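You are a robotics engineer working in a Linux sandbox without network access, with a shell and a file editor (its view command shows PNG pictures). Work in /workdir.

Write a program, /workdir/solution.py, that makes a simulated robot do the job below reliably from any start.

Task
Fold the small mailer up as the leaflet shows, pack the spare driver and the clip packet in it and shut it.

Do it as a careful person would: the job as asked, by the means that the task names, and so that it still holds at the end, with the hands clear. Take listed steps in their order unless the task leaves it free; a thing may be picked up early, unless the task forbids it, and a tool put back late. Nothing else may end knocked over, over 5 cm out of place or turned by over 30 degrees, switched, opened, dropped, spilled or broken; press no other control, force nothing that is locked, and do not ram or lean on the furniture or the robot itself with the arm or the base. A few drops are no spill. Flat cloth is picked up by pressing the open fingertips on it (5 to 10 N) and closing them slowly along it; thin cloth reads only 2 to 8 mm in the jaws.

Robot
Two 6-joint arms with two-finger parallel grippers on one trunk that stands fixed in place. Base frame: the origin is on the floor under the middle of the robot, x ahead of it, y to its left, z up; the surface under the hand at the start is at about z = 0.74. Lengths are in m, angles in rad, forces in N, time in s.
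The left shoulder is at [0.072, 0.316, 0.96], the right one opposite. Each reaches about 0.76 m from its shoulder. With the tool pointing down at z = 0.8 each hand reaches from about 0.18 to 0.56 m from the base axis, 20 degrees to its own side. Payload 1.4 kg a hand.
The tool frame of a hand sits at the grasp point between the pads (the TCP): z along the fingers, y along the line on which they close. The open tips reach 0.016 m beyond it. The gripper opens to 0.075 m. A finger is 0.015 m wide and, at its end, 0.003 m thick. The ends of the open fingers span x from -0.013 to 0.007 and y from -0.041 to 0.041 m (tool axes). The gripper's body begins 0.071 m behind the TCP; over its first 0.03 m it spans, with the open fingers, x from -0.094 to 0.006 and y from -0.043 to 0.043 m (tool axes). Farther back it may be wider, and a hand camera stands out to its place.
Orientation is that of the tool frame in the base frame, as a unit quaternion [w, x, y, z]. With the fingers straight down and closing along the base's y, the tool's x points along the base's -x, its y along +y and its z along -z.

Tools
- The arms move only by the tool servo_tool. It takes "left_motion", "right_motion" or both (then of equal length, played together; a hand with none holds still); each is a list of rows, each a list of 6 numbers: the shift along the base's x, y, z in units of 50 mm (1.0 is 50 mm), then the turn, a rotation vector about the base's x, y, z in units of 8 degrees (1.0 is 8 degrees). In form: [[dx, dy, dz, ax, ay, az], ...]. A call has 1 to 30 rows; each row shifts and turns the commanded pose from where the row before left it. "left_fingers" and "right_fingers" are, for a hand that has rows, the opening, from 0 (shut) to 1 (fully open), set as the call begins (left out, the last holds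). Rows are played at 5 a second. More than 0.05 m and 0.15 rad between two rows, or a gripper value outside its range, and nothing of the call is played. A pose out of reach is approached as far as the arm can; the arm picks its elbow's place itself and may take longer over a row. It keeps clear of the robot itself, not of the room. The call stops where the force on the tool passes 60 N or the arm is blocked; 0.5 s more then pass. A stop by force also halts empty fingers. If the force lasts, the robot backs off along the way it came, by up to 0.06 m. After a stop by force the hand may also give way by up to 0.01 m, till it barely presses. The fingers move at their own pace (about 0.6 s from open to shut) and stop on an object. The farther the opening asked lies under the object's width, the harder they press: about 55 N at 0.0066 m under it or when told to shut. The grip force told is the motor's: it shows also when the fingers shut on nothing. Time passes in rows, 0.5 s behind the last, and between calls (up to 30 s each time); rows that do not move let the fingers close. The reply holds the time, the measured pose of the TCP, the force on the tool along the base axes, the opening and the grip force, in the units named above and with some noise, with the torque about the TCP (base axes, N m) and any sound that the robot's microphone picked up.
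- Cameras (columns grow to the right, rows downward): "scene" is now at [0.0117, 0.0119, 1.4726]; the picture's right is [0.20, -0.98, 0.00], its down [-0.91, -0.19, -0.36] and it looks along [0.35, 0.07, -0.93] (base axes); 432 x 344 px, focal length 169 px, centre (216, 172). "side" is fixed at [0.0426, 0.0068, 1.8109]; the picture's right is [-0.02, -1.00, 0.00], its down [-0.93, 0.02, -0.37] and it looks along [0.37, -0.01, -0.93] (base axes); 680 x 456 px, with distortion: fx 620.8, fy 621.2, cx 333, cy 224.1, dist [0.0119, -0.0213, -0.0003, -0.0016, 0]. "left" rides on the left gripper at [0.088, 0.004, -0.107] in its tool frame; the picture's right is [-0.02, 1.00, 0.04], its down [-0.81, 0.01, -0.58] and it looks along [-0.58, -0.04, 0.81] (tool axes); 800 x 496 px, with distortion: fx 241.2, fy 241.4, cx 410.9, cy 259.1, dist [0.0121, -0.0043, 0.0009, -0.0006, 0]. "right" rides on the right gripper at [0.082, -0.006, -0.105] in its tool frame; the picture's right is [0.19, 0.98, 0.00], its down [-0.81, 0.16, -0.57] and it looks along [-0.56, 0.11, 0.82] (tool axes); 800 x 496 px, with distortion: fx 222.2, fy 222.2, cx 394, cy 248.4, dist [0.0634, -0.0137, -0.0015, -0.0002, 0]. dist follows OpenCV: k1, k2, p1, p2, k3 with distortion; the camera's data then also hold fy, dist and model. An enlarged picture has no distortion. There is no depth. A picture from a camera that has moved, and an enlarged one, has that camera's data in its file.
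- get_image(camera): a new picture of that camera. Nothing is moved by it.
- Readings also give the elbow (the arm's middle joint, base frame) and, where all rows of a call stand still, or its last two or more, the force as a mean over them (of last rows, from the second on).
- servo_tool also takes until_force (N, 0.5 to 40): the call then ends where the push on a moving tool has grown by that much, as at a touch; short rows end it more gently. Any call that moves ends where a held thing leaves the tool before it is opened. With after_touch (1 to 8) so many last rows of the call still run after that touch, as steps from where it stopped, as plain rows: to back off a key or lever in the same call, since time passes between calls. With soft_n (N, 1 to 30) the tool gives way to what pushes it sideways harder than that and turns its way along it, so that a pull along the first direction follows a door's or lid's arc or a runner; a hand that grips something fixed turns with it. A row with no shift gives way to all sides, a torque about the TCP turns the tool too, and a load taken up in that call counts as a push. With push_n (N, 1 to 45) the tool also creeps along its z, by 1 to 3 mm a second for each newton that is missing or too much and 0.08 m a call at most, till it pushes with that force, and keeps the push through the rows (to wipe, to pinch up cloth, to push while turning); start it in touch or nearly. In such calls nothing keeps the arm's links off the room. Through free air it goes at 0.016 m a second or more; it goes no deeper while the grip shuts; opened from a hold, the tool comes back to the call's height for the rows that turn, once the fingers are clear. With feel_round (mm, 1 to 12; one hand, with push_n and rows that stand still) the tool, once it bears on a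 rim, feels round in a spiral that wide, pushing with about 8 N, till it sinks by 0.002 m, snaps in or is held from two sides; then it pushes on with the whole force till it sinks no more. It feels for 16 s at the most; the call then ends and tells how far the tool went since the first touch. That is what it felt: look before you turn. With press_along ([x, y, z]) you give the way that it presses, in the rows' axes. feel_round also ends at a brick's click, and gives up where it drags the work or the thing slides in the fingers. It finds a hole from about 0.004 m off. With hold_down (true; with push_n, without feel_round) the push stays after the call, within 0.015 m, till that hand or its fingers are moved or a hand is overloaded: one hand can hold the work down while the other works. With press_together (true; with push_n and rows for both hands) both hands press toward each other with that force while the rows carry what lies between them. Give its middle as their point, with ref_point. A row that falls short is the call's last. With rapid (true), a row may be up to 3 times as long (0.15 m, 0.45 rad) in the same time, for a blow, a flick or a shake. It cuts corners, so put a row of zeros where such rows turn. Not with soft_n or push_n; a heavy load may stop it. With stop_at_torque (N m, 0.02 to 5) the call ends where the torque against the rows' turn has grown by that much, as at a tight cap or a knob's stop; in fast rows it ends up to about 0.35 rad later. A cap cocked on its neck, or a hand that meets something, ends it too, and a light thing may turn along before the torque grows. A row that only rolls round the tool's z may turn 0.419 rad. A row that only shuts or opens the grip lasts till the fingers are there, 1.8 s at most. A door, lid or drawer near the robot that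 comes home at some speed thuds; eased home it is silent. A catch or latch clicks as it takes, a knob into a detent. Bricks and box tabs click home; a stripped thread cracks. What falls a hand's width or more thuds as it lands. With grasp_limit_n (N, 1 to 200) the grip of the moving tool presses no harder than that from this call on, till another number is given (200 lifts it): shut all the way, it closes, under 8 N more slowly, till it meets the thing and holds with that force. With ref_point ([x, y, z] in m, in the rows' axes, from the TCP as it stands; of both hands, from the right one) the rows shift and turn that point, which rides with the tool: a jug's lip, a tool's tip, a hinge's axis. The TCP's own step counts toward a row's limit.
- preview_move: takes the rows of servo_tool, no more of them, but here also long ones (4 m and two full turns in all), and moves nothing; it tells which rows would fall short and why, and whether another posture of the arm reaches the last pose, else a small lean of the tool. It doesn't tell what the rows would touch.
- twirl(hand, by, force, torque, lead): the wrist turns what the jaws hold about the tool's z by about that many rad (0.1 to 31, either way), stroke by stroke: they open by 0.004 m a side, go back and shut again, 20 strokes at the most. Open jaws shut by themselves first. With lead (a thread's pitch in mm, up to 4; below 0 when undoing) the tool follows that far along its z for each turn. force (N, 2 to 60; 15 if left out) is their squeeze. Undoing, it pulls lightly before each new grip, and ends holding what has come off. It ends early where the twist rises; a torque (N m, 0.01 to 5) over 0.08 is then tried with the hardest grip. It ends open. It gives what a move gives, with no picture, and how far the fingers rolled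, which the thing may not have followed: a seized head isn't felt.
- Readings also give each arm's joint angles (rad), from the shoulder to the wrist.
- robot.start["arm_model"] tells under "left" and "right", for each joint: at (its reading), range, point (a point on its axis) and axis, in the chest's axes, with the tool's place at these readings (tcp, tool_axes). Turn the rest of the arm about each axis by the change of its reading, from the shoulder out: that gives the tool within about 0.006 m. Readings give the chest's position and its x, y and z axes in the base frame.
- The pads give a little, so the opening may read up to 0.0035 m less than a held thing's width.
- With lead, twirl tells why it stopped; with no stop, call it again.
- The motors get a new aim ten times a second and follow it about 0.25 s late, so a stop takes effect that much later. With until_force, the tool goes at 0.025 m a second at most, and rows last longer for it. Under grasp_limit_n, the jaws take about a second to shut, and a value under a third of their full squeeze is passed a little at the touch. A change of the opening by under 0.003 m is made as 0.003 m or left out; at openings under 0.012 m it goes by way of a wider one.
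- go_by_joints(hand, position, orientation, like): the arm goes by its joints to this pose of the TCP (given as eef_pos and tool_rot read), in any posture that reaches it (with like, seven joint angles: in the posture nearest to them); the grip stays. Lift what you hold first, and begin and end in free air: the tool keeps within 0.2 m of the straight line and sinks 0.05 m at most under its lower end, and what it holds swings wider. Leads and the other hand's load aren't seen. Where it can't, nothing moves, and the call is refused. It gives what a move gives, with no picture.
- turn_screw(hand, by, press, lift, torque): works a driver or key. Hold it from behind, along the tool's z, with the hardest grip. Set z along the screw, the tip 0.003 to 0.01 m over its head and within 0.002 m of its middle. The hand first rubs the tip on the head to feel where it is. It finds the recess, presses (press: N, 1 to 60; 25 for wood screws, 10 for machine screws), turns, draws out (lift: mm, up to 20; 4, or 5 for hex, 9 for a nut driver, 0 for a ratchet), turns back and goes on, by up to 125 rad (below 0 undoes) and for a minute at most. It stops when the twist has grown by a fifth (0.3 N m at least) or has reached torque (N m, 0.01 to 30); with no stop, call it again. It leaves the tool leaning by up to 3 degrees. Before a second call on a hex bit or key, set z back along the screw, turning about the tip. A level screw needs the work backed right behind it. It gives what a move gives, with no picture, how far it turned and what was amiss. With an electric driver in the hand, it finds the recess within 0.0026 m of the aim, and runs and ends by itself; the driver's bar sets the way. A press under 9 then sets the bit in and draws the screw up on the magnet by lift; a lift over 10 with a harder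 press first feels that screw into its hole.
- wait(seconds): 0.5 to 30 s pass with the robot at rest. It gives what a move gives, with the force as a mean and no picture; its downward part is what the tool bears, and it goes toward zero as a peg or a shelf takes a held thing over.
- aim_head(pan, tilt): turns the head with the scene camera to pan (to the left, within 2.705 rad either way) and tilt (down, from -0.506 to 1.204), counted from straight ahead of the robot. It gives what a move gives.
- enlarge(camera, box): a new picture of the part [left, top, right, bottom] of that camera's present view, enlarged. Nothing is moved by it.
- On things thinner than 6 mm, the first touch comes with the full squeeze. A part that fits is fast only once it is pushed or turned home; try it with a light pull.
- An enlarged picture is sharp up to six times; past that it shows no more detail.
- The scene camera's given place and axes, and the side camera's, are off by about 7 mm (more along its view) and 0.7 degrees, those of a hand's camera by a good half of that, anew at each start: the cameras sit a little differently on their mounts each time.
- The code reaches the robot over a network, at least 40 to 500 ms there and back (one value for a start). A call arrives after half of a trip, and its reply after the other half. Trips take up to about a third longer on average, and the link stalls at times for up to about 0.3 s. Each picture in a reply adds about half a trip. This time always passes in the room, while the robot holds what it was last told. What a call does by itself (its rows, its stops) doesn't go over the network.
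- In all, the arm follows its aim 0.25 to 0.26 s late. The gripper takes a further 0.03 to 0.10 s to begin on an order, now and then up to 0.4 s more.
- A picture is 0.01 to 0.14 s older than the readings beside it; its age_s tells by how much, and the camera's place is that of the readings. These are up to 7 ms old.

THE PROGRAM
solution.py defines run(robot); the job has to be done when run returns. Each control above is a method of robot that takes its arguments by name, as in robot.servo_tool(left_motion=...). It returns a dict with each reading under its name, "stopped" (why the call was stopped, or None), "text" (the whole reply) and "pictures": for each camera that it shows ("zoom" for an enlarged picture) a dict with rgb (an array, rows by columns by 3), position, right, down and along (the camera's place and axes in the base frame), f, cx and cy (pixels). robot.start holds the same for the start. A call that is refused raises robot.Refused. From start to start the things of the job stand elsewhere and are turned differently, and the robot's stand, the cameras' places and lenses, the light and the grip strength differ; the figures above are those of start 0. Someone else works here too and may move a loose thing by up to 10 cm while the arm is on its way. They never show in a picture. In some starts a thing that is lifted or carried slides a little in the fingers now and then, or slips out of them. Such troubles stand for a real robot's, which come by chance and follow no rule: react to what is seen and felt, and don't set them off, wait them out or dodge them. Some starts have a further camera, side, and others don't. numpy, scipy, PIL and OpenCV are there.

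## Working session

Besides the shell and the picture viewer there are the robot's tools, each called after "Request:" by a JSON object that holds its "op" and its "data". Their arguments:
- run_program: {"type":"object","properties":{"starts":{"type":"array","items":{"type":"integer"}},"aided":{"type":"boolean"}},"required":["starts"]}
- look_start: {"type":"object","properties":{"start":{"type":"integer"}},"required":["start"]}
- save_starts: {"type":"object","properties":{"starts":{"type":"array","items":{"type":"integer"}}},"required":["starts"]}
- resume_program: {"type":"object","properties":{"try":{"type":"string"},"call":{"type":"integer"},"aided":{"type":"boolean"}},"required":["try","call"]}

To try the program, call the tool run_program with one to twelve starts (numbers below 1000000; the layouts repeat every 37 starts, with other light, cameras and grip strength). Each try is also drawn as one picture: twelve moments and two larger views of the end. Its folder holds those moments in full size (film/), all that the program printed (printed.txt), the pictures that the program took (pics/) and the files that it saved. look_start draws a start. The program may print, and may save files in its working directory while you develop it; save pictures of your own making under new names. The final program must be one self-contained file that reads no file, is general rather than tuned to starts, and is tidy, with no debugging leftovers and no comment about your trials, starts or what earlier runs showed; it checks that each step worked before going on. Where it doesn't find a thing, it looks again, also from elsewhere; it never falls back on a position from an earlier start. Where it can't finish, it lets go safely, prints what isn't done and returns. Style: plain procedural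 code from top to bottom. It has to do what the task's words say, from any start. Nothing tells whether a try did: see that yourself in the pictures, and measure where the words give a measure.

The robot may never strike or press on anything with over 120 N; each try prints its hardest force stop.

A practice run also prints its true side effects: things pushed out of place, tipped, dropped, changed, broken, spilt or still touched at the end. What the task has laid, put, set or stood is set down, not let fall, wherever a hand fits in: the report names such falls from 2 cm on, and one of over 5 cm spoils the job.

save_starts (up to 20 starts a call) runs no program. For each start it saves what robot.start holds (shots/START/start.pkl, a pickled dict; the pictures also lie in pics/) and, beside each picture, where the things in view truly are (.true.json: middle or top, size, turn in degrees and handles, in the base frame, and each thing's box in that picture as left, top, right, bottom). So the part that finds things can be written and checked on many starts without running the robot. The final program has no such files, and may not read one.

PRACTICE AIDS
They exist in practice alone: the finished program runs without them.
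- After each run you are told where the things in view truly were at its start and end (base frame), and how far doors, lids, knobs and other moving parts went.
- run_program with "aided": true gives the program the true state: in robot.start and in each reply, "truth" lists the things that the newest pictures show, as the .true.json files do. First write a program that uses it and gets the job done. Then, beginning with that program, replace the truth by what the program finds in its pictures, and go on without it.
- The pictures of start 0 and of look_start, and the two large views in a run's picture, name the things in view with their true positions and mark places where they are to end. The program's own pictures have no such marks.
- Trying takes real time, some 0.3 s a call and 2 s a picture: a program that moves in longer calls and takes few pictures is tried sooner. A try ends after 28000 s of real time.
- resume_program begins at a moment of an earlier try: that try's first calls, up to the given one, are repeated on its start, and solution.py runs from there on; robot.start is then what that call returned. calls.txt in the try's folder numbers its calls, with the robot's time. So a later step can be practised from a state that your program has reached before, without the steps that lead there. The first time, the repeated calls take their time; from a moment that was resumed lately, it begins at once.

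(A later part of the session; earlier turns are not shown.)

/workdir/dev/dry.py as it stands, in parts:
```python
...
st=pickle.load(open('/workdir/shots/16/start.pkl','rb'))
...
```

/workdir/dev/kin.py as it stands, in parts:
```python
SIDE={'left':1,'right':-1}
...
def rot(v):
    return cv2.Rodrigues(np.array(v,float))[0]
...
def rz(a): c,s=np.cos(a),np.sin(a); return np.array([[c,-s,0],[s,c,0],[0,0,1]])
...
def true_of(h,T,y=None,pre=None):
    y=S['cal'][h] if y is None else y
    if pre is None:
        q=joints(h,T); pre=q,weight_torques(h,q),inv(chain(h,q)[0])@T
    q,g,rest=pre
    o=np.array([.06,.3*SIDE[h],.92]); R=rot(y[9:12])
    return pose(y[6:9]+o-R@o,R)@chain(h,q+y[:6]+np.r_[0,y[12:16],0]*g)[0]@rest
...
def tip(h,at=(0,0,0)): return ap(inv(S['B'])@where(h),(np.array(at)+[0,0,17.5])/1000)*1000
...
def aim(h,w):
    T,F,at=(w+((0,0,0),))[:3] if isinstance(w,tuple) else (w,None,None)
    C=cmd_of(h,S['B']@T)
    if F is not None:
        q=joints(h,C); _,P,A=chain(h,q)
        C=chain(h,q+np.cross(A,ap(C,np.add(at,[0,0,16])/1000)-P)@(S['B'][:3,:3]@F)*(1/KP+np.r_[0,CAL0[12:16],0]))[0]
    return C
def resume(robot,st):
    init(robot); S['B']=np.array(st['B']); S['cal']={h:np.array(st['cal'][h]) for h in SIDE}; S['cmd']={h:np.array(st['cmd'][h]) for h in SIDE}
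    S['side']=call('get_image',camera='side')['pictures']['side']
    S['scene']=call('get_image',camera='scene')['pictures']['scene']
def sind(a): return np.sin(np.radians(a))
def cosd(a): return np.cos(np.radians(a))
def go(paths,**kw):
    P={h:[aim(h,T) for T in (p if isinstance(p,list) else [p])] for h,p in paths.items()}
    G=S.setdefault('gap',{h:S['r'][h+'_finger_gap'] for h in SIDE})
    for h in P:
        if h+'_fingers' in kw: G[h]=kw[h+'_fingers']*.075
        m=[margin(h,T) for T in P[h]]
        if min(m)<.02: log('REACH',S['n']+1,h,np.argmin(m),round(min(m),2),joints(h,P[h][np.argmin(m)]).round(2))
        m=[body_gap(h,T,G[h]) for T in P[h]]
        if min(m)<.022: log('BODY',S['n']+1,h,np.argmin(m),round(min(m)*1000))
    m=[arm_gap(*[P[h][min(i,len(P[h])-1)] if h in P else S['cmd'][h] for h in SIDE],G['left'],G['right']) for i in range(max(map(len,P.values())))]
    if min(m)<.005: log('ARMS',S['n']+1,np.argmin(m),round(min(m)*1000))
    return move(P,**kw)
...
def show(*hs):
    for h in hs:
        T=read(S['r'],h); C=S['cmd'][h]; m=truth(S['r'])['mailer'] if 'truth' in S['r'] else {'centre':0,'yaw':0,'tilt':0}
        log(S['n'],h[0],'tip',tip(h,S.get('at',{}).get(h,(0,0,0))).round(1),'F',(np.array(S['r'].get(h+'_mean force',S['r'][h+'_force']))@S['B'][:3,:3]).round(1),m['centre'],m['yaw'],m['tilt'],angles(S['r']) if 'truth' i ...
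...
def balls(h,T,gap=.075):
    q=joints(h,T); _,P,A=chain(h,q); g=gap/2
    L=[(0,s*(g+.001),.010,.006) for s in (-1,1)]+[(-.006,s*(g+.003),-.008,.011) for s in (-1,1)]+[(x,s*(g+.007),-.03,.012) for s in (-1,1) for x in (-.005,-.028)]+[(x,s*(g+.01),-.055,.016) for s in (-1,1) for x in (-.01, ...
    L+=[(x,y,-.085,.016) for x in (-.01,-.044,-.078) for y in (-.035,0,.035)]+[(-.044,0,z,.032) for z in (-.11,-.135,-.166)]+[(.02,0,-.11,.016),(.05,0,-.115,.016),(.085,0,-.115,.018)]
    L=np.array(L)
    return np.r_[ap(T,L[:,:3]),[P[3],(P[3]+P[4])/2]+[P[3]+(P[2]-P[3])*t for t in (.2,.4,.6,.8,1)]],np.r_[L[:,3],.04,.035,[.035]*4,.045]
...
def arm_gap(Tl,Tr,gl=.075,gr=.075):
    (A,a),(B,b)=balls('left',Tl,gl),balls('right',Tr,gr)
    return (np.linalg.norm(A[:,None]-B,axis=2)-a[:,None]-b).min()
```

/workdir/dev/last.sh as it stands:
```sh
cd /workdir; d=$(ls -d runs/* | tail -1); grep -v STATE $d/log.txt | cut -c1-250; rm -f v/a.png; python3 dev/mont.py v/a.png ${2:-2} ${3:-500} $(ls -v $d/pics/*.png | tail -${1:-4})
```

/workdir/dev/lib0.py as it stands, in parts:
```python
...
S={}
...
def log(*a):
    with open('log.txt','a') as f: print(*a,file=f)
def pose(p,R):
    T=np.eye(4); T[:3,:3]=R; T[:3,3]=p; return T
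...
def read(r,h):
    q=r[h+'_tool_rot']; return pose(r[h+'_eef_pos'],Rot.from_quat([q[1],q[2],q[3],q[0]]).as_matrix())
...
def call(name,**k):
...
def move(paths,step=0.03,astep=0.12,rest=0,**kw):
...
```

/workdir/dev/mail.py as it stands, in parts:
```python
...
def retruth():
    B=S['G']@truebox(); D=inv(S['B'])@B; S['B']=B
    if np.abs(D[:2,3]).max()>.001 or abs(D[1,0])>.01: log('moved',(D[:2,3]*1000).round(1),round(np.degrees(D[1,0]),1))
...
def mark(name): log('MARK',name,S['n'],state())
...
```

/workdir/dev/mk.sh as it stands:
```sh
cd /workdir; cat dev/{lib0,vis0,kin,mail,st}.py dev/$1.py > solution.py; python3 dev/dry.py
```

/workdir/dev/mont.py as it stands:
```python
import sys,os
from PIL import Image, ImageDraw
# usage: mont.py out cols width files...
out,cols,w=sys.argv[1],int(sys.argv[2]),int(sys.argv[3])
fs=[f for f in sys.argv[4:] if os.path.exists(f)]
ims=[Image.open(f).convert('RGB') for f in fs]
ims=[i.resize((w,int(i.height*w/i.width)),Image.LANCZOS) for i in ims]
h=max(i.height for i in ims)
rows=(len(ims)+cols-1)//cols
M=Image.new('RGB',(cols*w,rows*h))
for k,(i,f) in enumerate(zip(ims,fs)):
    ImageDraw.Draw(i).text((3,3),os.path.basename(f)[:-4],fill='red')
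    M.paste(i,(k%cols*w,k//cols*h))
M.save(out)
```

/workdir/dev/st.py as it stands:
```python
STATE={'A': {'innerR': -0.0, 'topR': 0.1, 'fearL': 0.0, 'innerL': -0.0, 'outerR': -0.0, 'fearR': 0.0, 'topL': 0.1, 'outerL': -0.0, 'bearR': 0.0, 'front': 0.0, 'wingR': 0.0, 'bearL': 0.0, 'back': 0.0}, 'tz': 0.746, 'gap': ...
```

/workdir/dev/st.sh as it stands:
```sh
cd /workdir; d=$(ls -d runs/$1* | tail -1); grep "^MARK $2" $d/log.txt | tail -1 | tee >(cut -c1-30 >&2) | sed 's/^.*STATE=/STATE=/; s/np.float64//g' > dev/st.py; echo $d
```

```bash
cd /workdir
python3 - <<'E'
s=open('/workdir/dev/kin.py').read()
s=s.replace("[(x,y,-.085,.016) for x in (-.01,-.044,-.078) for y in (-.035,0,.035)]","[(x,y,-.085,.024) for x in (-.015,-.044,-.073) for y in (-.038,0,.038)]")
a=s.index('    m=[arm_gap('); b=s.index('TIPF=')
s=s[:a]+'''    Q={h:[aim(h,T[0] if isinstance(T,tuple) else T) for T in (p if isinstance(p,list) else [p])] for h,p in paths.items()}
    N=S.setdefault('nom',{h:read(S['r'],h) if 'DRY' not in globals() else S['cmd'][h] for h in SIDE})
    m=[arm_gap(*[Q[h][min(i,len(Q[h])-1)] if h in Q else N[h] for h in SIDE],G['left'],G['right']) for i in range(max(map(len,Q.values())))]
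    m2=[arm_gap(*[T if k==h else N[k] for k in SIDE],G['left'],G['right']) for h in P for T in P[h]]
    if min(m+m2)<.015: log('ARMS',S['n']+1,np.argmin(m),round(min(m)*1000),'cmd',np.argmin(m2),round(min(m2)*1000))
    for h in Q:
        N[h]=Q[h][-1]; z=[]
        for T in Q[h]:
            C,r=balls(h,true_of(h,T),G[h]); z.append((C[:,2]-r)[8:].min()-S['B'][2,3])
        if min(z)<0: log('TABLE',S['n']+1,h,np.argmin(z),round(min(z)*1000))
    return move(P,**kw)
def at(p,cam,lx=0,ly=0,off=(0,0,0)):
    R=rot(np.radians([-ly,lx,0]))@rz(np.radians(cam))@np.diag([1.,-1,-1])
    return pose((np.array(p,float)-R@np.add(off,[0,0,17.5]))/1000,R)
OTHER={'left':'right','right':'left'}
def mirror(w):
    if isinstance(w,list): return [mirror(v) for v in w]
    if isinstance(w,tuple): return (mirror(w[0]),np.multiply(w[1],[-1,1,1]))+tuple(np.multiply(v,[1,-1,1]) for v in w[2:])
    return np.diag([-1.,1,1,1])@w@np.diag([1.,-1,1,1])
def act(h,path=None,other=None,jaws=None,ojaws=None,**kw):
    """poses are written for h = left and mirrored for the right hand"""
    P={k:p if h=='left' else mirror(p) for k,p in ((h,path),(OTHER[h],other)) if p is not None}
    if jaws is not None: kw[h+'_fingers']=jaws/75
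    if ojaws is not None: kw[OTHER[h]+'_fingers']=ojaws/75
    return go(P,**kw)
'''+s[b:]
open('/workdir/dev/kin.py','w').write(s)
E
cat > dev/f1.py <<'E'
def run(robot):
    resume(robot,STATE)
    H=lambda z:at([22,32,z],285,18,0,(-6,0,0))
    f=lambda y,z,l=30: at([-30,y,z],180,-0,-l,(0,-7,0))
    S['at']={'left':(0,-7,0)}
    go({'right':H(60),'left':f(-120,50)},right_fingers=0,left_fingers=14/75)
    go({'right':[H(4),H(2)]+[(H(2),[0,0,-F]) for F in (5,10,18)],'left':[f(-114,10),f(-113,0),(f(-113,-1),[0,0,-2.5])]},step=.015); show('right','left')
    N=7; up=1.5
    go({'left':[(f(-111,-1.5),[0,2.5,-2.5]),(f(-109,-1.5),[0,N,-2.5])],'right':[(H(2),[0,-1,-18]),(H(2),[0,-4,-18])]},step=.01); show('right','left')
    def arc(a,r=57.5): return (f(-51.5-r*cosd(a),r*sind(a)-1),[0,N*cosd(a)+up*sind(a),-N*sind(a)+up*cosd(a)])
    for A in ((3,6),(10,15),(20,25),(30,35),(40,45),(52,60)):
        go({'left':[arc(a) for a in A]},step=.02); show('left')
        if S['A'].get('front',9)<2 and 'DRY' not in globals(): break
    call('wait',seconds=3); show('left')
    call('get_image',camera='left')
    go({'left':[f(-51.5-75*cosd(A[1]-10),75*sind(A[1]-10)+10),f(-125,60)]},rest=2,step=.02); show('left')
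    call('get_image',camera='scene');call('wait',seconds=.5); show()
    mark('f1')
E
bash dev/mk.sh f1
```

```text
ARMS 64 1 27 cmd 1 8
ARMS 65 1 26 cmd 0 5
ARMS 66 1 24 cmd 0 7
ARMS 67 1 22 cmd 0 10
ARMS 68 1 20 cmd 0 12
ARMS 69 1 19 cmd 0 14
ARMS 70 1 18 cmd 1 14
calls 75
```

```bash
cd /workdir && sed -i 's/at(\[-30,y,z\],180,-0,-l,(0,-7,0))/at([-35,y,z],180,-8,-l,(5,-7,0))/; s/(0,-7,0)}/(5,-7,0)}/' dev/f1.py && bash dev/mk.sh f1
```

```text
calls 75
```

Request:
{"op": "resume_program", "data": {"try": "021_start6", "call": 60, "aided": true}}

```text
start 6: the program ran to its end; ended at 122 s after 10 calls; force stops 0; side effects: spares is still touched; picture: runs/024_start6/film.png
truly, at the start (base frame, m): small mailer middle [0.466, 0.007, 0.746], turned -107.0 degrees; spare driver middle [0.401, -0.362, 0.754], turned 126.0 degrees; small mailer inside top [0.47, 0.006, 0.748], turned -107.0 degrees; clip packet middle [0.589, 0.258, 0.753], turned -145.0 degrees; small mailer right front ear middle [0.359, -0.073, 0.746], turned to -0.0 degrees (shut 90.0, open 0.0); small mailer right inner wall middle [0.414, -0.167, 0.746], turned to -0.0 degrees (shut 90.0, open 0.0); small mailer right wall top middle [0.423, -0.137, 0.746], turned to -0.0 degrees (shut 90.0, open 0.0); small mailer right outer wall middle [0.432, -0.106, 0.746], turned to -0.0 degrees (shut 90.0, open 0.0); small mailer front wall middle [0.389, 0.03, 0.746], turned to 0.0 degrees (shut 90.0, open 0.0); small mailer right back ear middle [0.511, -0.119, 0.746], turned to 0.0 degrees (shut 90.0, open 0.0); small mailer back wall middle [0.543, -0.017, 0.746], turned to -0.0 degrees (shut 90.0, open 0.0); small mailer right lid wing middle [0.591, -0.133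, 0.746], turned to 0.0 degrees (shut 90.0, open 0.0); small mailer left front ear middle [0.422, 0.132, 0.746], turned to -0.0 degrees (shut 90.0, open 0.0); small mailer left outer wall middle [0.5, 0.119, 0.746], turned to -0.0 degrees (shut 90.0, open 0.0); small mailer lid middle [0.619, -0.039, 0.746], turned to -0.0 degrees (shut 90.0, open 0.0); small mailer left back ear middle [0.573, 0.087, 0.746], turned to 0.0 degrees (shut 90.0, open 0.0)
truly, at the end (base frame, m): small mailer middle [0.424, 0.0, 0.746], turned -92.0 degrees; spare driver middle [0.401, -0.362, 0.754], turned 126.0 degrees; small mailer inside top [0.428, 0.0, 0.748], turned -92.0 degrees; clip packet middle [0.589, 0.258, 0.753], turned -145.0 degrees; small mailer back wall middle [0.504, -0.003, 0.746], turned to 0.0 degrees (shut 90.0, open 0.0); small mailer right outer wall middle [0.419, -0.117, 0.746], turned to 0.0 degrees (shut 90.0, open 0.0); small mailer right back ear middle [0.499, -0.11, 0.746], turned to 0.0 degrees (shut 90.0, open 0.0); small mailer front wall middle [0.344, 0.004, 0.746], turned to 0.0 degrees (shut 90.0, open 0.0); small mailer left front ear middle [0.349, 0.111, 0.746], turned to 0.0 degrees (shut 90.0, open 0.0); small mailer right wall top middle [0.418, -0.149, 0.746], turned to 0.1 degrees (shut 90.0, open 0.0); small mailer right front ear middle [0.341, -0.104, 0.746], turned to 0.0 degrees (shut 90.0, open 0.0); small mailer lid middle [0.583, -0.006, 0.746], turned to -0.0 degrees (shut 90.0, open 0.0); small mailer left back ear middle [0.507, 0.105, 0.746], turned to 0.0 degrees (shut 90.0, open 0.0); small mailer right lid wing middle [0.58, -0.104, 0.746], turned to 0.0 degrees (shut 90.0, open 0.0); small mailer left outer wall middle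 [0.429, 0.118, 0.746], turned to -0.0 degrees (shut 90.0, open 0.0); small mailer right inner wall middle [0.417, -0.181, 0.746], turned to -0.0 degrees (shut 90.0, open 0.0)
truly, parts that move: small mailer right front ear turns from 90 (shut) to 0 (open) degrees: -0 at the start, -0 to -0 on the way, 0 at the end; small mailer right inner wall turns from 90 (shut) to 0 (open) degrees: -0 at the start, -0 to -0 on the way, -0 at the end; small mailer right wall top turns from 90 (shut) to 0 (open) degrees: -0 at the start, -0 to 0.1 on the way, 0.1 at the end; small mailer right outer wall turns from 90 (shut) to 0 (open) degrees: -0 at the start, -0 to -0 on the way, 0 at the end; small mailer front wall turns from 90 (shut) to 0 (open) degrees: 0 at the start, 0 to 0 on the way, 0 at the end; small mailer right back ear turns from 90 (shut) to 0 (open) degrees: 0 at the start, 0 to 0 on the way, 0 at the end; small mailer back wall turns from 90 (shut) to 0 (open) degrees: -0 at the start, -0 to -0 on the way, 0 at the end; small mailer right lid wing turns from 90 (shut) to 0 (open) degrees: 0 at the start, 0 to 0 on the way, 0 at the end
```

```bash
cd /workdir && bash dev/last.sh 2 2 600
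```

```text
63 r [25.8 25.6 -2.1] F[ 0.4  2.  18.3] g0.0 l [ -36.4 -114.9   -1.3] F[ 0.3 -1.3  4.1] g14.4 box [ 0. -0.] 0.0  
64 r [27.1 21.2 -3.4] F[-1.   4.1 17.9] g0.0 l [-27.8 -80.4  14.7] F[-0.3  0.9  2.2] g14.4 box [ 0. -0.] 0.0  
65 l [-22.1 -70.   30.9] F[ 0.2  0.7 -1.5] g14.4 box [ 0. -0.] 0.0  
66 l [-22.1 -70.1  30.8] F[ 0.4  0.3 -0.6] g14.4 box [ 0. -0.] 0.0  
68 l [ -37.2 -124.5   58.2] F[ 0.4  0.1 -1.3] g14.4 box [ 0. -0.] 0.0  
70 box [ 0. -0.] 0.0  
```

```bash
cd /workdir && cat > dev/f1.py <<'E'
def run(robot):
    resume(robot,STATE)
    H=lambda z:at([35,32,z],285,22,0,(-6,0,0))
    go({'right':H(60),'left':at([-35,-125,50],180,0,-20)},right_fingers=0)
    go({'right':[H(4),H(2)]+[(H(2),[0,-F/8,-F]) for F in (5,10,24)]},step=.015); show('right')
    for lx,l,g in ((0,30,14),(0,20,20),(0,10,34),(0,5,0),(-8,10,34)):
        off=(0,-g/2 if g else 3,0); S['at']={'left':off}; log('--',lx,l,g)
        f=lambda y,z: at([-45,y,z],180,lx,-l,off)
        go({'left':[f(-120,40),f(-113,10)]},left_fingers=g/75)
        go({'left':[f(-111,0),(f(-111,-1),[0,0,-3])]},step=.01); show('left')
        for N in (2,4,6):
            go({'left':(f(-109,-1.5),[0,N,-3])},step=.01); show('left')
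        N=6; up=1.5
        def arc(a,r=57.5): return (f(-51.5-r*cosd(a),r*sind(a)-1),[0,N*cosd(a)+up*sind(a),-N*sind(a)+up*cosd(a)])
        for A in ((0,),(3,),(6,),(10,),(14,)):
            go({'left':[arc(a) for a in A]},step=.02); show('left')
            if tip('left')[1]>-95 and 'DRY' not in globals(): break
        go({'left':[f(-115,30),f(-125,50)]},step=.02); show('left')
        go({'left':[f(-100,20),(f(-100,1.5),[0,0,-3]),f(-100,20)]},step=.02); retruth()
    mark('f1')
E
bash dev/mk.sh f1
```

```text
calls 123
```

Request:
{"op": "resume_program", "data": {"try": "021_start6", "call": 60, "aided": true}}

```text
start 6: the program ran to its end; ended at 168 s after 49 calls; force stops 0; side effects: spares is still touched; picture: runs/025_start6/film.png
truly, at the start (base frame, m): small mailer middle [0.466, 0.007, 0.746], turned -107.0 degrees; spare driver middle [0.401, -0.362, 0.754], turned 126.0 degrees; small mailer inside top [0.47, 0.006, 0.748], turned -107.0 degrees; clip packet middle [0.589, 0.258, 0.753], turned -145.0 degrees; small mailer right front ear middle [0.359, -0.073, 0.746], turned to -0.0 degrees (shut 90.0, open 0.0); small mailer right inner wall middle [0.414, -0.167, 0.746], turned to -0.0 degrees (shut 90.0, open 0.0); small mailer right wall top middle [0.423, -0.137, 0.746], turned to -0.0 degrees (shut 90.0, open 0.0); small mailer right outer wall middle [0.432, -0.106, 0.746], turned to -0.0 degrees (shut 90.0, open 0.0); small mailer front wall middle [0.389, 0.03, 0.746], turned to 0.0 degrees (shut 90.0, open 0.0); small mailer right back ear middle [0.511, -0.119, 0.746], turned to 0.0 degrees (shut 90.0, open 0.0); small mailer back wall middle [0.543, -0.017, 0.746], turned to -0.0 degrees (shut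 90.0, open 0.0); small mailer right lid wing middle [0.591, -0.133, 0.746], turned to 0.0 degrees (shut 90.0, open 0.0); small mailer left front ear middle [0.422, 0.132, 0.746], turned to -0.0 degrees (shut 90.0, open 0.0); small mailer left outer wall middle [0.5, 0.119, 0.746], turned to -0.0 degrees (shut 90.0, open 0.0); small mailer lid middle [0.619, -0.039, 0.746], turned to -0.0 degrees (shut 90.0, open 0.0); small mailer left back ear middle [0.573, 0.087, 0.746], turned to 0.0 degrees (shut 90.0, open 0.0)
truly, at the end (base frame, m): small mailer middle [0.425, 0.0, 0.746], turned -93.0 degrees; spare driver middle [0.401, -0.362, 0.754], turned 126.0 degrees; small mailer inside top [0.429, 0.0, 0.748], turned -93.0 degrees; clip packet middle [0.589, 0.258, 0.753], turned -145.0 degrees; small mailer front wall middle [0.345, 0.005, 0.746], turned to -0.0 degrees (shut 90.0, open 0.0); small mailer left front ear middle [0.352, 0.112, 0.746], turned to 0.0 degrees (shut 90.0, open 0.0); small mailer back wall middle [0.505, -0.004, 0.746], turned to 0.0 degrees (shut 90.0, open 0.0); small mailer right outer wall middle [0.418, -0.117, 0.746], turned to 0.0 degrees (shut 90.0, open 0.0); small mailer right back ear middle [0.498, -0.111, 0.746], turned to 0.0 degrees (shut 90.0, open 0.0); small mailer right wall top middle [0.416, -0.149, 0.746], turned to 0.1 degrees (shut 90.0, open 0.0); small mailer left outer wall middle [0.431, 0.118, 0.746], turned to 0.0 degrees (shut 90.0, open 0.0); small mailer right front ear middle [0.34, -0.103, 0.746], turned to 0.0 degrees (shut 90.0, open 0.0); small mailer left wall top middle [0.433, 0.15, 0.746], turned to 0.1 degrees (shut 90.0, open 0.0); small mailer right inner wall middle [0.414, -0.181, 0.746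], turned to -0.0 degrees (shut 90.0, open 0.0); small mailer lid middle [0.584, -0.009, 0.746], turned to -0.0 degrees (shut 90.0, open 0.0); small mailer right lid wing middle [0.579, -0.107, 0.746], turned to 0.0 degrees (shut 90.0, open 0.0)
truly, parts that move: small mailer right front ear turns from 90 (shut) to 0 (open) degrees: -0 at the start, -0 to -0 on the way, 0 at the end; small mailer right inner wall turns from 90 (shut) to 0 (open) degrees: -0 at the start, -0 to -0 on the way, -0 at the end; small mailer right wall top turns from 90 (shut) to 0 (open) degrees: -0 at the start, -0 to 0.1 on the way, 0.1 at the end; small mailer right outer wall turns from 90 (shut) to 0 (open) degrees: -0 at the start, -0 to -0 on the way, 0 at the end; small mailer front wall turns from 90 (shut) to 0 (open) degrees: 0 at the start, 0 to 4.6 on the way, -0 at the end; small mailer right back ear turns from 90 (shut) to 0 (open) degrees: 0 at the start, 0 to 0 on the way, 0 at the end; small mailer back wall turns from 90 (shut) to 0 (open) degrees: -0 at the start, -0 to -0 on the way, 0 at the end; small mailer right lid wing turns from 90 (shut) to 0 (open) degrees: 0 at the start, 0 to 0 on the way, 0 at the end
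```

```bash
cd /workdir && cat > dev/l.sh <<'E'
cd /workdir; d=$(ls -d runs/* | tail -1); sed 's/STATE=.*//; s/box \[ *-\?0\. *-\?0\.\] -\?0\.[0-4] *//; s/  */ /g' $d/log.txt | cut -c1-200
E
sed -i 's/grep -v STATE $d\/log.txt | cut -c1-250/bash dev\/l.sh/' dev/last.sh; bash dev/l.sh
```

```text
63 r [40.3 20.1 -4.8] F[-0.6 4.2 24. ] g0.0 
-- 0 30 14
65 l [ -45.4 -112.9 -1.5] F[-0.1 -1.4 3.3] g13.3 
66 l [ -43.2 -107.6 -0.6] F[-0.6 -0.3 1.7] g13.7 
67 l [ -43.2 -107. -1.1] F[-1.5 -3.4 1.4] g13.7 
68 l [ -41.7 -106.1 -0.9] F[ 2.3 -5. 0.9] g14.1 
69 l [-40. -92. 9.5] F[-0.3 -0.4 -1.4] g13.7 
70 l [ -46. -124.4 47.2] F[ 0.6 0.7 -0.8] g13.7 box [0. 1.] -0.5 
-- 0 20 20
73 l [ -45.9 -113.7 -2.2] F[ 0.8 -0.8 4.2] g19.6 
74 l [ -44.7 -109.5 -1.6] F[ 0. -1.9 0.2] g19.6 
75 l [ -43.8 -106.9 -1.5] F[ 0.7 -3. 1.2] g20.0 
76 l [ -43.6 -106.1 -1.4] F[ 2. -4.1 2.5] g20.0 
77 l [ -43.4 -105.6 -0.9] F[-0.7 -6.9 -2.3] g20.0 
78 l [ -43.8 -105.4 1.6] F[ 0.9 -5.5 -2.4] g20.0 front=2.5
79 l [ -43.7 -105.5 4. ] F[-0.4 -4.6 -1.8] g20.0 front=4.6
80 l [-33.1 -74.2 25.3] F[ 0.4 0. -1.1] g19.6 front=0.7
81 l [ -46.5 -124. 47.7] F[ 2.8 2.5 -0.7] g19.6 
-- 0 10 34
84 l [ -45. -112.6 -2.8] F[1.1 1. 5.2] g33.7 front=0.0
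85 l [ -43.6 -107.7 -2.5] F[-1. -2.9 1.8] g33.7 
86 l [ -43.6 -106.8 -2.5] F[-1.1 -4.3 1. ] g34.0 
87 l [ -43.2 -106. -2.1] F[-0.1 -5.4 1.8] g34.0 
88 l [ -43.2 -105.2 -0.9] F[ 0. -5.9 -2.4] g34.0 
89 l [ -44.7 -123.9 47.9] F[0.7 1.8 0.3] g33.7 
-- 0 5 0
92 l [ -44.8 -112.3 -2.6] F[0.9 0.3 5.3] g0.0 front=0.0
93 l [ -43.3 -106.3 -2.4] F[ 0. -1.9 2.1] g0.0 
94 l [ -43.1 -105.8 -2.7] F[-1.3 -5.8 1.5] g0.0 
95 l [ -43. -105.1 -2.3] F[-1.3 -6.4 0.2] g0.0 
96 l [ -42.9 -104.6 -0.8] F[-0.3 -5.2 -1.7] g0.0 front=1.2
97 l [ -43. -104.8 1. ] F[-2. -6.3 -1.1] g0.0 front=3.1
98 l [ -43. -104.7 2.7] F[ 0.7 -5.2 -1.2] g0.0 front=4.2
99 l [-37.1 -74. 16.3] F[ 0.6 0.1 -0.9] g0.0 front=0.6
100 l [ -44.9 -123.1 48.9] F[ 1.3 0.3 -1.7] g0.0 
-- -8 10 34
103 l [ -45.4 -113. -1.7] F[2.1 1.1 4. ] g34.0 
104 l [ -44.8 -107.4 -1.6] F[-0.4 -2.3 3.5] g34.0 
105 l [ -44.6 -106.6 -1.4] F[ 0.1 -4.1 2.9] g34.4 
106 l [ -44.3 -105.9 -1.3] F[ 0.2 -7.2 2.6] g34.4 
107 l [ -43.7 -105.4 -0.7] F[-0.6 -5.8 -1.4] g34.4 
108 l [ -45.8 -124.8 48.3] F[-1.6 -1.5 -0.2] g34.0 
MARK f1 109 
```

```bash
cd /workdir && cat > dev/f1.py <<'E'
def run(robot):
    resume(robot,STATE)
    H=lambda z:at([35,32,z],285,22,0,(-6,0,0))
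    go({'right':H(60),'left':at([-60,-50,50],180,0,0)},right_fingers=0,left_fingers=0)
    go({'right':[H(4),H(2)]+[(H(2),[0,-F/8,-F]) for F in (5,10,24)]},step=.015); show('right')
    f=lambda z: at([-60,-60,z],180,-3,0)
    go({'left':[f(10),f(1.5),(f(1.5),[0,0,-7])]},step=.015); show('left')
    for N in (2,3,4,5,6,7):
        go({'left':(f(1.5),[-.7*N,-.7*N,-7])},step=.01); show('left')
    go({'left':f(40)}); retruth()
    for lx,l,g,N in ((0,10,34,7),(0,3,0,7),(0,20,20,7),(0,10,34,10)):
        off=(0,-g/2 if g else 3,0); S['at']={'left':off}; log('--',lx,l,g)
        f=lambda y,z: at([-45,y,z],180,lx,-l,off)
        go({'left':[f(-120,40),f(-113,10)]},left_fingers=g/75)
        go({'left':[f(-111,0),(f(-111,-1),[0,0,-3])]},step=.01)
        go({'left':(f(-109,-1.5),[0,N,-4])},step=.01); show('left')
        up=2
        def arc(a,r=57.5): return (f(-51.5-r*cosd(a),r*sind(a)-1),[0,N*cosd(a)+up*sind(a),-N*sind(a)+up*cosd(a)])
        go({'left':[arc(a) for a in (10,25,40)]},step=.045,astep=.14); show('left')
        call('wait',seconds=.5); show('left')
        go({'left':[f(-115,50),f(-125,50)]},step=.02); show('left'); retruth()
        if S['A'].get('front',0)>5: break
    mark('f1')
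E
bash dev/mk.sh f1
```

```text
ARMS 62 0 1 cmd 1 273
ARMS 63 0 9 cmd 0 9
ARMS 64 0 7 cmd 0 7
ARMS 65 0 8 cmd 0 33
ARMS 66 0 8 cmd 0 40
ARMS 67 0 8 cmd 0 47
ARMS 68 0 8 cmd 0 54
ARMS 69 0 8 cmd 0 61
ARMS 70 0 8 cmd 0 68
ARMS 92 0 39 cmd 0 9
ARMS 93 0 38 cmd 0 10
calls 95
```

Request:
{"op": "resume_program", "data": {"try": "021_start6", "call": 60, "aided": true}}

```text
start 6: the program ran to its end; ended at 154 s after 35 calls; force stops 0; side effects: spares is still touched; picture: runs/026_start6/film.png
truly, at the start (base frame, m): small mailer middle [0.466, 0.007, 0.746], turned -107.0 degrees; spare driver middle [0.401, -0.362, 0.754], turned 126.0 degrees; small mailer inside top [0.47, 0.006, 0.748], turned -107.0 degrees; clip packet middle [0.589, 0.258, 0.753], turned -145.0 degrees; small mailer right front ear middle [0.359, -0.073, 0.746], turned to -0.0 degrees (shut 90.0, open 0.0); small mailer right inner wall middle [0.414, -0.167, 0.746], turned to -0.0 degrees (shut 90.0, open 0.0); small mailer right wall top middle [0.423, -0.137, 0.746], turned to -0.0 degrees (shut 90.0, open 0.0); small mailer right outer wall middle [0.432, -0.106, 0.746], turned to -0.0 degrees (shut 90.0, open 0.0); small mailer front wall middle [0.389, 0.03, 0.746], turned to 0.0 degrees (shut 90.0, open 0.0); small mailer right back ear middle [0.511, -0.119, 0.746], turned to 0.0 degrees (shut 90.0, open 0.0); small mailer back wall middle [0.543, -0.017, 0.746], turned to -0.0 degrees (shut 90.0, open 0.0); small mailer right lid wing middle [0.591, -0.133, 0.746], turned to 0.0 degrees (shut 90.0, open 0.0); small mailer left front ear middle [0.422, 0.132, 0.746], turned to -0.0 degrees (shut 90.0, open 0.0); small mailer left outer wall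 middle [0.5, 0.119, 0.746], turned to -0.0 degrees (shut 90.0, open 0.0); small mailer lid middle [0.619, -0.039, 0.746], turned to -0.0 degrees (shut 90.0, open 0.0); small mailer left back ear middle [0.573, 0.087, 0.746], turned to 0.0 degrees (shut 90.0, open 0.0)
truly, at the end (base frame, m): small mailer middle [0.436, -0.001, 0.746], turned -100.0 degrees; spare driver middle [0.401, -0.362, 0.754], turned 126.0 degrees; small mailer inside top [0.44, -0.002, 0.748], turned -100.0 degrees; clip packet middle [0.589, 0.258, 0.753], turned -145.0 degrees; small mailer back wall middle [0.516, -0.015, 0.746], turned to 0.0 degrees (shut 90.0, open 0.0); small mailer right outer wall middle [0.415, -0.116, 0.746], turned to 0.1 degrees (shut 90.0, open 0.0); small mailer right back ear middle [0.495, -0.121, 0.746], turned to 0.1 degrees (shut 90.0, open 0.0); small mailer front wall middle [0.357, 0.014, 0.746], turned to 0.3 degrees (shut 90.0, open 0.0); small mailer left front ear middle [0.378, 0.119, 0.746], turned to 0.0 degrees (shut 90.0, open 0.0); small mailer right wall top middle [0.409, -0.148, 0.746], turned to 0.1 degrees (shut 90.0, open 0.0); small mailer right front ear middle [0.339, -0.092, 0.746], turned to 0.0 degrees (shut 90.0, open 0.0); small mailer right inner wall middle [0.404, -0.179, 0.746], turned to -0.0 degrees (shut 90.0, open 0.0); small mailer lid middle [0.593, -0.029, 0.746], turned to -0.0 degrees (shut 90.0, open 0.0); small mailer right lid wing middle [0.576, -0.126, 0.746], turned to 0.0 degrees (shut 90.0, open 0.0); small mailer left outer wall middle [0.457, 0.115, 0.746], turned to 0.1 degrees (shut 90.0, open 0.0); small mailer left back ear middle [0.533, 0.091, 0.746], turned to 0.1 degrees (shut 90.0, open 0.0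)
truly, parts that move: small mailer right front ear turns from 90 (shut) to 0 (open) degrees: -0 at the start, -0 to -0 on the way, 0 at the end; small mailer right inner wall turns from 90 (shut) to 0 (open) degrees: -0 at the start, -0 to -0 on the way, -0 at the end; small mailer right wall top turns from 90 (shut) to 0 (open) degrees: -0 at the start, -0 to 0.1 on the way, 0.1 at the end; small mailer right outer wall turns from 90 (shut) to 0 (open) degrees: -0 at the start, -0 to 0.1 on the way, 0.1 at the end; small mailer front wall turns from 90 (shut) to 0 (open) degrees: 0 at the start, 0 to 1.3 on the way, 0.3 at the end; small mailer right back ear turns from 90 (shut) to 0 (open) degrees: 0 at the start, 0 to 0.1 on the way, 0.1 at the end; small mailer back wall turns from 90 (shut) to 0 (open) degrees: -0 at the start, -0 to -0 on the way, 0 at the end; small mailer right lid wing turns from 90 (shut) to 0 (open) degrees: 0 at the start, 0 to 0 on the way, 0 at the end
```

```bash
cd /workdir && bash dev/l.sh
```

```text
ARMS 62 0 1 cmd 1 272
ARMS 63 0 9 cmd 0 9
63 r [39.9 21. -5. ] F[-1.3 4.9 24.4] g0.0 
ARMS 64 0 7 cmd 0 7
64 l [-60.5 -60.1 -0.3] F[-0.2 -1.1 7. ] g0.0 
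ARMS 65 0 8 cmd 0 33
65 l [-62.7 -61.1 -0.4] F[-0.6 -0. 6.5] g0.0 
ARMS 66 0 8 cmd 0 40
66 l [-63.2 -61.2 -0.2] F[2.7 2.3 7.2] g0.0 
ARMS 67 0 8 cmd 0 47
67 l [-63.3 -61.5 -0.1] F[4.6 5. 7.1] g0.0 
ARMS 68 0 8 cmd 0 54
68 l [-64. -61.6 0. ] F[3.5 3.5 7.2] g0.0 
ARMS 69 0 8 cmd 0 61
69 l [-71.3 -70. 0. ] F[2.9 2.9 8.7] g0.0 box [-0. -1.] 0.0 
ARMS 70 0 8 cmd 0 68
70 l [-78.7 -78.2 0.1] F[3.6 3.3 7.2] g0.0 box [-1. -1.] -0.0 
-- 0 10 34
74 l [ -42.9 -105.8 -2.3] F[-2. -8.6 3. ] g34.4 
75 l [-31.9 -55.9 41.1] F[-0.4 -0.9 -0.3] g34.0 box [0. 2.] -1.3 front=1.3
76 l [-32.8 -55.5 40.8] F[-0.1 -0.3 -0.1] g34.0 box [0. 2.] -1.3 
77 l [ -46.3 -124.4 47.8] F[ 0. 1.1 -0.7] g34.0 box [0. 2.] -1.3 
moved [0.2 2.2] -1.3
-- 0 3 0
80 l [ -44.3 -105.7 -2.5] F[-0.5 -7. 2.3] g0.0 
81 l [-31.6 -52.6 41.4] F[-3. -3.2 0. ] g0.0 box [-0. 3.] -1.7 front=0.0
82 l [-31.6 -52.3 41.8] F[ 0.8 0.4 -0.5] g0.0 box [-0. 3.] -1.7 
83 l [ -47.5 -124.2 47.2] F[0.8 0.5 0.1] g0.0 box [-0. 3.] -1.7 
moved [-0. 2.5] -1.7
-- 0 20 20
86 l [ -43.4 -105.7 -1.3] F[ 2.5 -5.3 2. ] g20.4 
87 l [-34.5 -61.8 46.7] F[ 3. 2.3 -0.4] g20.0 box [-0. 1.] -0.7 
88 l [-35.1 -61.6 46.5] F[ 0.6 0.3 -0.1] g20.0 box [-0. 1.] -0.7 
89 l [ -46.5 -123.4 48.8] F[ 1. 1.8 -0.6] g20.0 box [-0. 1.] -0.7 
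moved [-0.1 1. ] -0.7
-- 0 10 34
ARMS 92 0 44 cmd 0 6
92 l [-45.8 -98.3 -1.6] F[ 0.4 -6.1 -0.3] g34.8 box [1. 5.] -3.0 
ARMS 93 2 37 cmd 0 5
93 l [-29.4 -38.5 47.1] F[ 0.5 -0.5 0. ] g34.0 box [1. 7.] -4.2 
94 l [-29.5 -38.5 47. ] F[-0.3 -0.3 0.2] g34.0 box [1. 7.] -4.2 
95 l [ -45.2 -123.6 48.5] F[ 1.2 0.8 -0.7] g34.0 box [1. 7.] -4.2 
moved [0.6 7.1] -4.2
MARK f1 95 
```

```bash
cd /workdir
cat > dev/f1.py <<'E'
def run(robot):
    resume(robot,STATE)
    H=lambda z:at([30,0,z],285,18,0,(-6,0,0))
    go({'right':H(60),'left':at([-140,-75,50],270,-10,0)},right_fingers=0,left_fingers=0)
    go({'right':[H(4),H(2)]+[(H(2),[-F/10,0,-F]) for F in (5,10,22)]},step=.015); show('right')
    for y,l,g,N in ((-76,15,24,5),(76,5,0,5)):
        off=(0,g/2 if g else -3,0); S['at']={'left':off}; log('--',l,g)
        f=lambda x,z: at([x,y,z],270,-l,0,off)
        go({'left':[f(-145,60),f(-136,10)]},left_fingers=g/75)
        go({'left':[f(-135,0),(f(-135,-1),[0,0,-3])]},step=.01)
        go({'left':(f(-132,-1.5),[N,0,-3])},step=.01); show('left')
        up=.5
        def arc(a,r=47): return (f(-84.8-r*cosd(a),r*sind(a)-1),[N*cosd(a)+up*sind(a),0,-N*sind(a)+up*cosd(a)])
        for a in (0,4,8,12,16,20,25,30,36,42,50):
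            go({'left':arc(a)},step=.003); show('left')
            if tip('left',off)[0]>-84.8-47*cosd(a)+12 and 'DRY' not in globals(): break
        call('wait',seconds=2); show('left')
        go({'left':[f(-128,33),f(-150,45)]},step=.02); show('left'); retruth()
    call('get_image',camera='left');call('get_image',camera='scene');call('wait',seconds=.5); show()
    mark('f1')
E
bash dev/mk.sh f1
```

```text
calls 98
```

Request:
{"op": "resume_program", "data": {"try": "021_start6", "call": 60, "aided": true}}

```text
start 6: the program ran to its end; ended at 142 s after 30 calls; force stops 0; side effects: spares is still touched; picture: runs/027_start6/film.png
truly, at the start (base frame, m): small mailer middle [0.466, 0.007, 0.746], turned -107.0 degrees; spare driver middle [0.401, -0.362, 0.754], turned 126.0 degrees; small mailer inside top [0.47, 0.006, 0.748], turned -107.0 degrees; clip packet middle [0.589, 0.258, 0.753], turned -145.0 degrees; small mailer right front ear middle [0.359, -0.073, 0.746], turned to -0.0 degrees (shut 90.0, open 0.0); small mailer right inner wall middle [0.414, -0.167, 0.746], turned to -0.0 degrees (shut 90.0, open 0.0); small mailer right wall top middle [0.423, -0.137, 0.746], turned to -0.0 degrees (shut 90.0, open 0.0); small mailer right outer wall middle [0.432, -0.106, 0.746], turned to -0.0 degrees (shut 90.0, open 0.0); small mailer front wall middle [0.389, 0.03, 0.746], turned to 0.0 degrees (shut 90.0, open 0.0); small mailer right back ear middle [0.511, -0.119, 0.746], turned to 0.0 degrees (shut 90.0, open 0.0); small mailer back wall middle [0.543, -0.017, 0.746], turned to -0.0 degrees (shut 90.0, open 0.0); small mailer right lid wing middle [0.591, -0.133, 0.746], turned to 0.0 degrees (shut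 90.0, open 0.0); small mailer left front ear middle [0.422, 0.132, 0.746], turned to -0.0 degrees (shut 90.0, open 0.0); small mailer left outer wall middle [0.5, 0.119, 0.746], turned to -0.0 degrees (shut 90.0, open 0.0); small mailer lid middle [0.619, -0.039, 0.746], turned to -0.0 degrees (shut 90.0, open 0.0); small mailer left back ear middle [0.573, 0.087, 0.746], turned to 0.0 degrees (shut 90.0, open 0.0)
truly, at the end (base frame, m): small mailer middle [0.424, 0.0, 0.746], turned -92.0 degrees; spare driver middle [0.401, -0.362, 0.754], turned 126.0 degrees; small mailer inside top [0.428, 0.0, 0.748], turned -92.0 degrees; clip packet middle [0.589, 0.258, 0.753], turned -145.0 degrees; small mailer left back ear middle [0.507, 0.105, 0.746], turned to 0.0 degrees (shut 90.0, open 0.0); small mailer right outer wall middle [0.419, -0.117, 0.746], turned to 0.0 degrees (shut 90.0, open 0.0); small mailer front wall middle [0.344, 0.004, 0.746], turned to 0.1 degrees (shut 90.0, open 0.0); small mailer left wall top middle [0.43, 0.15, 0.746], turned to 0.1 degrees (shut 90.0, open 0.0); small mailer back wall middle [0.505, -0.003, 0.746], turned to 0.0 degrees (shut 90.0, open 0.0); small mailer left inner wall middle [0.431, 0.182, 0.746], turned to -0.0 degrees (shut 90.0, open 0.0); small mailer left outer wall middle [0.429, 0.118, 0.746], turned to 0.0 degrees (shut 90.0, open 0.0); small mailer right front ear middle [0.341, -0.104, 0.746], turned to 0.0 degrees (shut 90.0, open 0.0); small mailer right back ear middle [0.499, -0.11, 0.746], turned to 0.0 degrees (shut 90.0, open 0.0); small mailer right wall top middle [0.418, -0.149, 0.746], turned to 0.1 degrees (shut 90.0, open 0.0); small mailer left lid wing middle [0.587, 0.092, 0.746], turned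 to 0.0 degrees (shut 90.0, open 0.0); small mailer right inner wall middle [0.417, -0.181, 0.746], turned to -0.0 degrees (shut 90.0, open 0.0)
truly, parts that move: small mailer right front ear turns from 90 (shut) to 0 (open) degrees: -0 at the start, -0 to -0 on the way, 0 at the end; small mailer right inner wall turns from 90 (shut) to 0 (open) degrees: -0 at the start, -0 to -0 on the way, -0 at the end; small mailer right wall top turns from 90 (shut) to 0 (open) degrees: -0 at the start, -0 to 0.1 on the way, 0.1 at the end; small mailer right outer wall turns from 90 (shut) to 0 (open) degrees: -0 at the start, -0 to -0 on the way, 0 at the end; small mailer front wall turns from 90 (shut) to 0 (open) degrees: 0 at the start, 0 to 0.1 on the way, 0.1 at the end; small mailer right back ear turns from 90 (shut) to 0 (open) degrees: 0 at the start, 0 to 0 on the way, 0 at the end; small mailer back wall turns from 90 (shut) to 0 (open) degrees: -0 at the start, -0 to -0 on the way, 0 at the end; small mailer right lid wing turns from 90 (shut) to 0 (open) degrees: 0 at the start, 0 to 0 on the way, 0 at the end
```

```bash
cd /workdir && bash dev/l.sh
```

```text
63 r [34.2 -7.1 -2.9] F[ 0.7 2.4 22.9] g0.0 
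-- 15 24
66 l [-129.3 -75.9 -1.7] F[-5.1 -1.6 3.3] g24.4 
67 l [-129. -75.5 0.3] F[-3.5 2.8 -2. ] g24.4 fearL=1.8
68 l [-128.9 -75.5 1.6] F[-4.1 0.3 -0.6] g24.4 fearL=3.7
69 l [-128.9 -75.8 4.8] F[-5.2 -3.1 0.8] g24.4 fearL=7.7
70 l [-128.7 -75.5 5.4] F[-4.3 -0.5 -1.4] g24.4 
71 l [-128.4 -75.5 7.7] F[-4.4 -0.2 -1.4] g24.4 fearL=11.1
72 l [-127.6 -75.7 10.7] F[-4.5 -0. -0.4] g24.4 fearL=14.5
73 l [-110.5 -73. 19.2] F[-0.7 -3.7 0.3] g24.1 fearL=0.0
74 l [-109.1 -72.5 20. ] F[-0.1 -0.3 -0.2] g24.1 
75 l [-149.6 -75. 44.3] F[ 1.2 2.4 -2.4] g24.1 
-- 5 0
78 l [-127.4 77. -1.5] F[-4.4 6.8 2.6] g0.0 
79 l [-127.1 77.4 0. ] F[-3.2 0.6 -0.7] g0.0 bearL=1.5
80 l [-127.3 77.1 0.9] F[-4.5 -4.1 -0.3] g0.0 bearL=2.9
81 l [-127.6 77.2 1.8] F[-3.9 1.8 -0.7] g0.0 bearL=3.5
82 l [-127.4 77.3 2.3] F[-5.1 -5.6 0.3] g0.0 bearL=4.4
83 l [-126.9 77.4 6.3] F[-4.1 -1.2 -0.9] g0.0 bearL=9.3
84 l [-126.7 77.5 6.7] F[-5.5 -4. -0.6] g0.0 bearL=10.0
85 l [-103.2 74.3 16.7] F[-0.2 -1.5 0. ] g0.0 bearL=0.0
86 l [-101.7 73.9 17.1] F[-0.2 -0.6 -0. ] g0.0 
87 l [-149.4 76.2 42.2] F[ 1.1 9. -0.2] g0.0 
90 
MARK f1 90 
```

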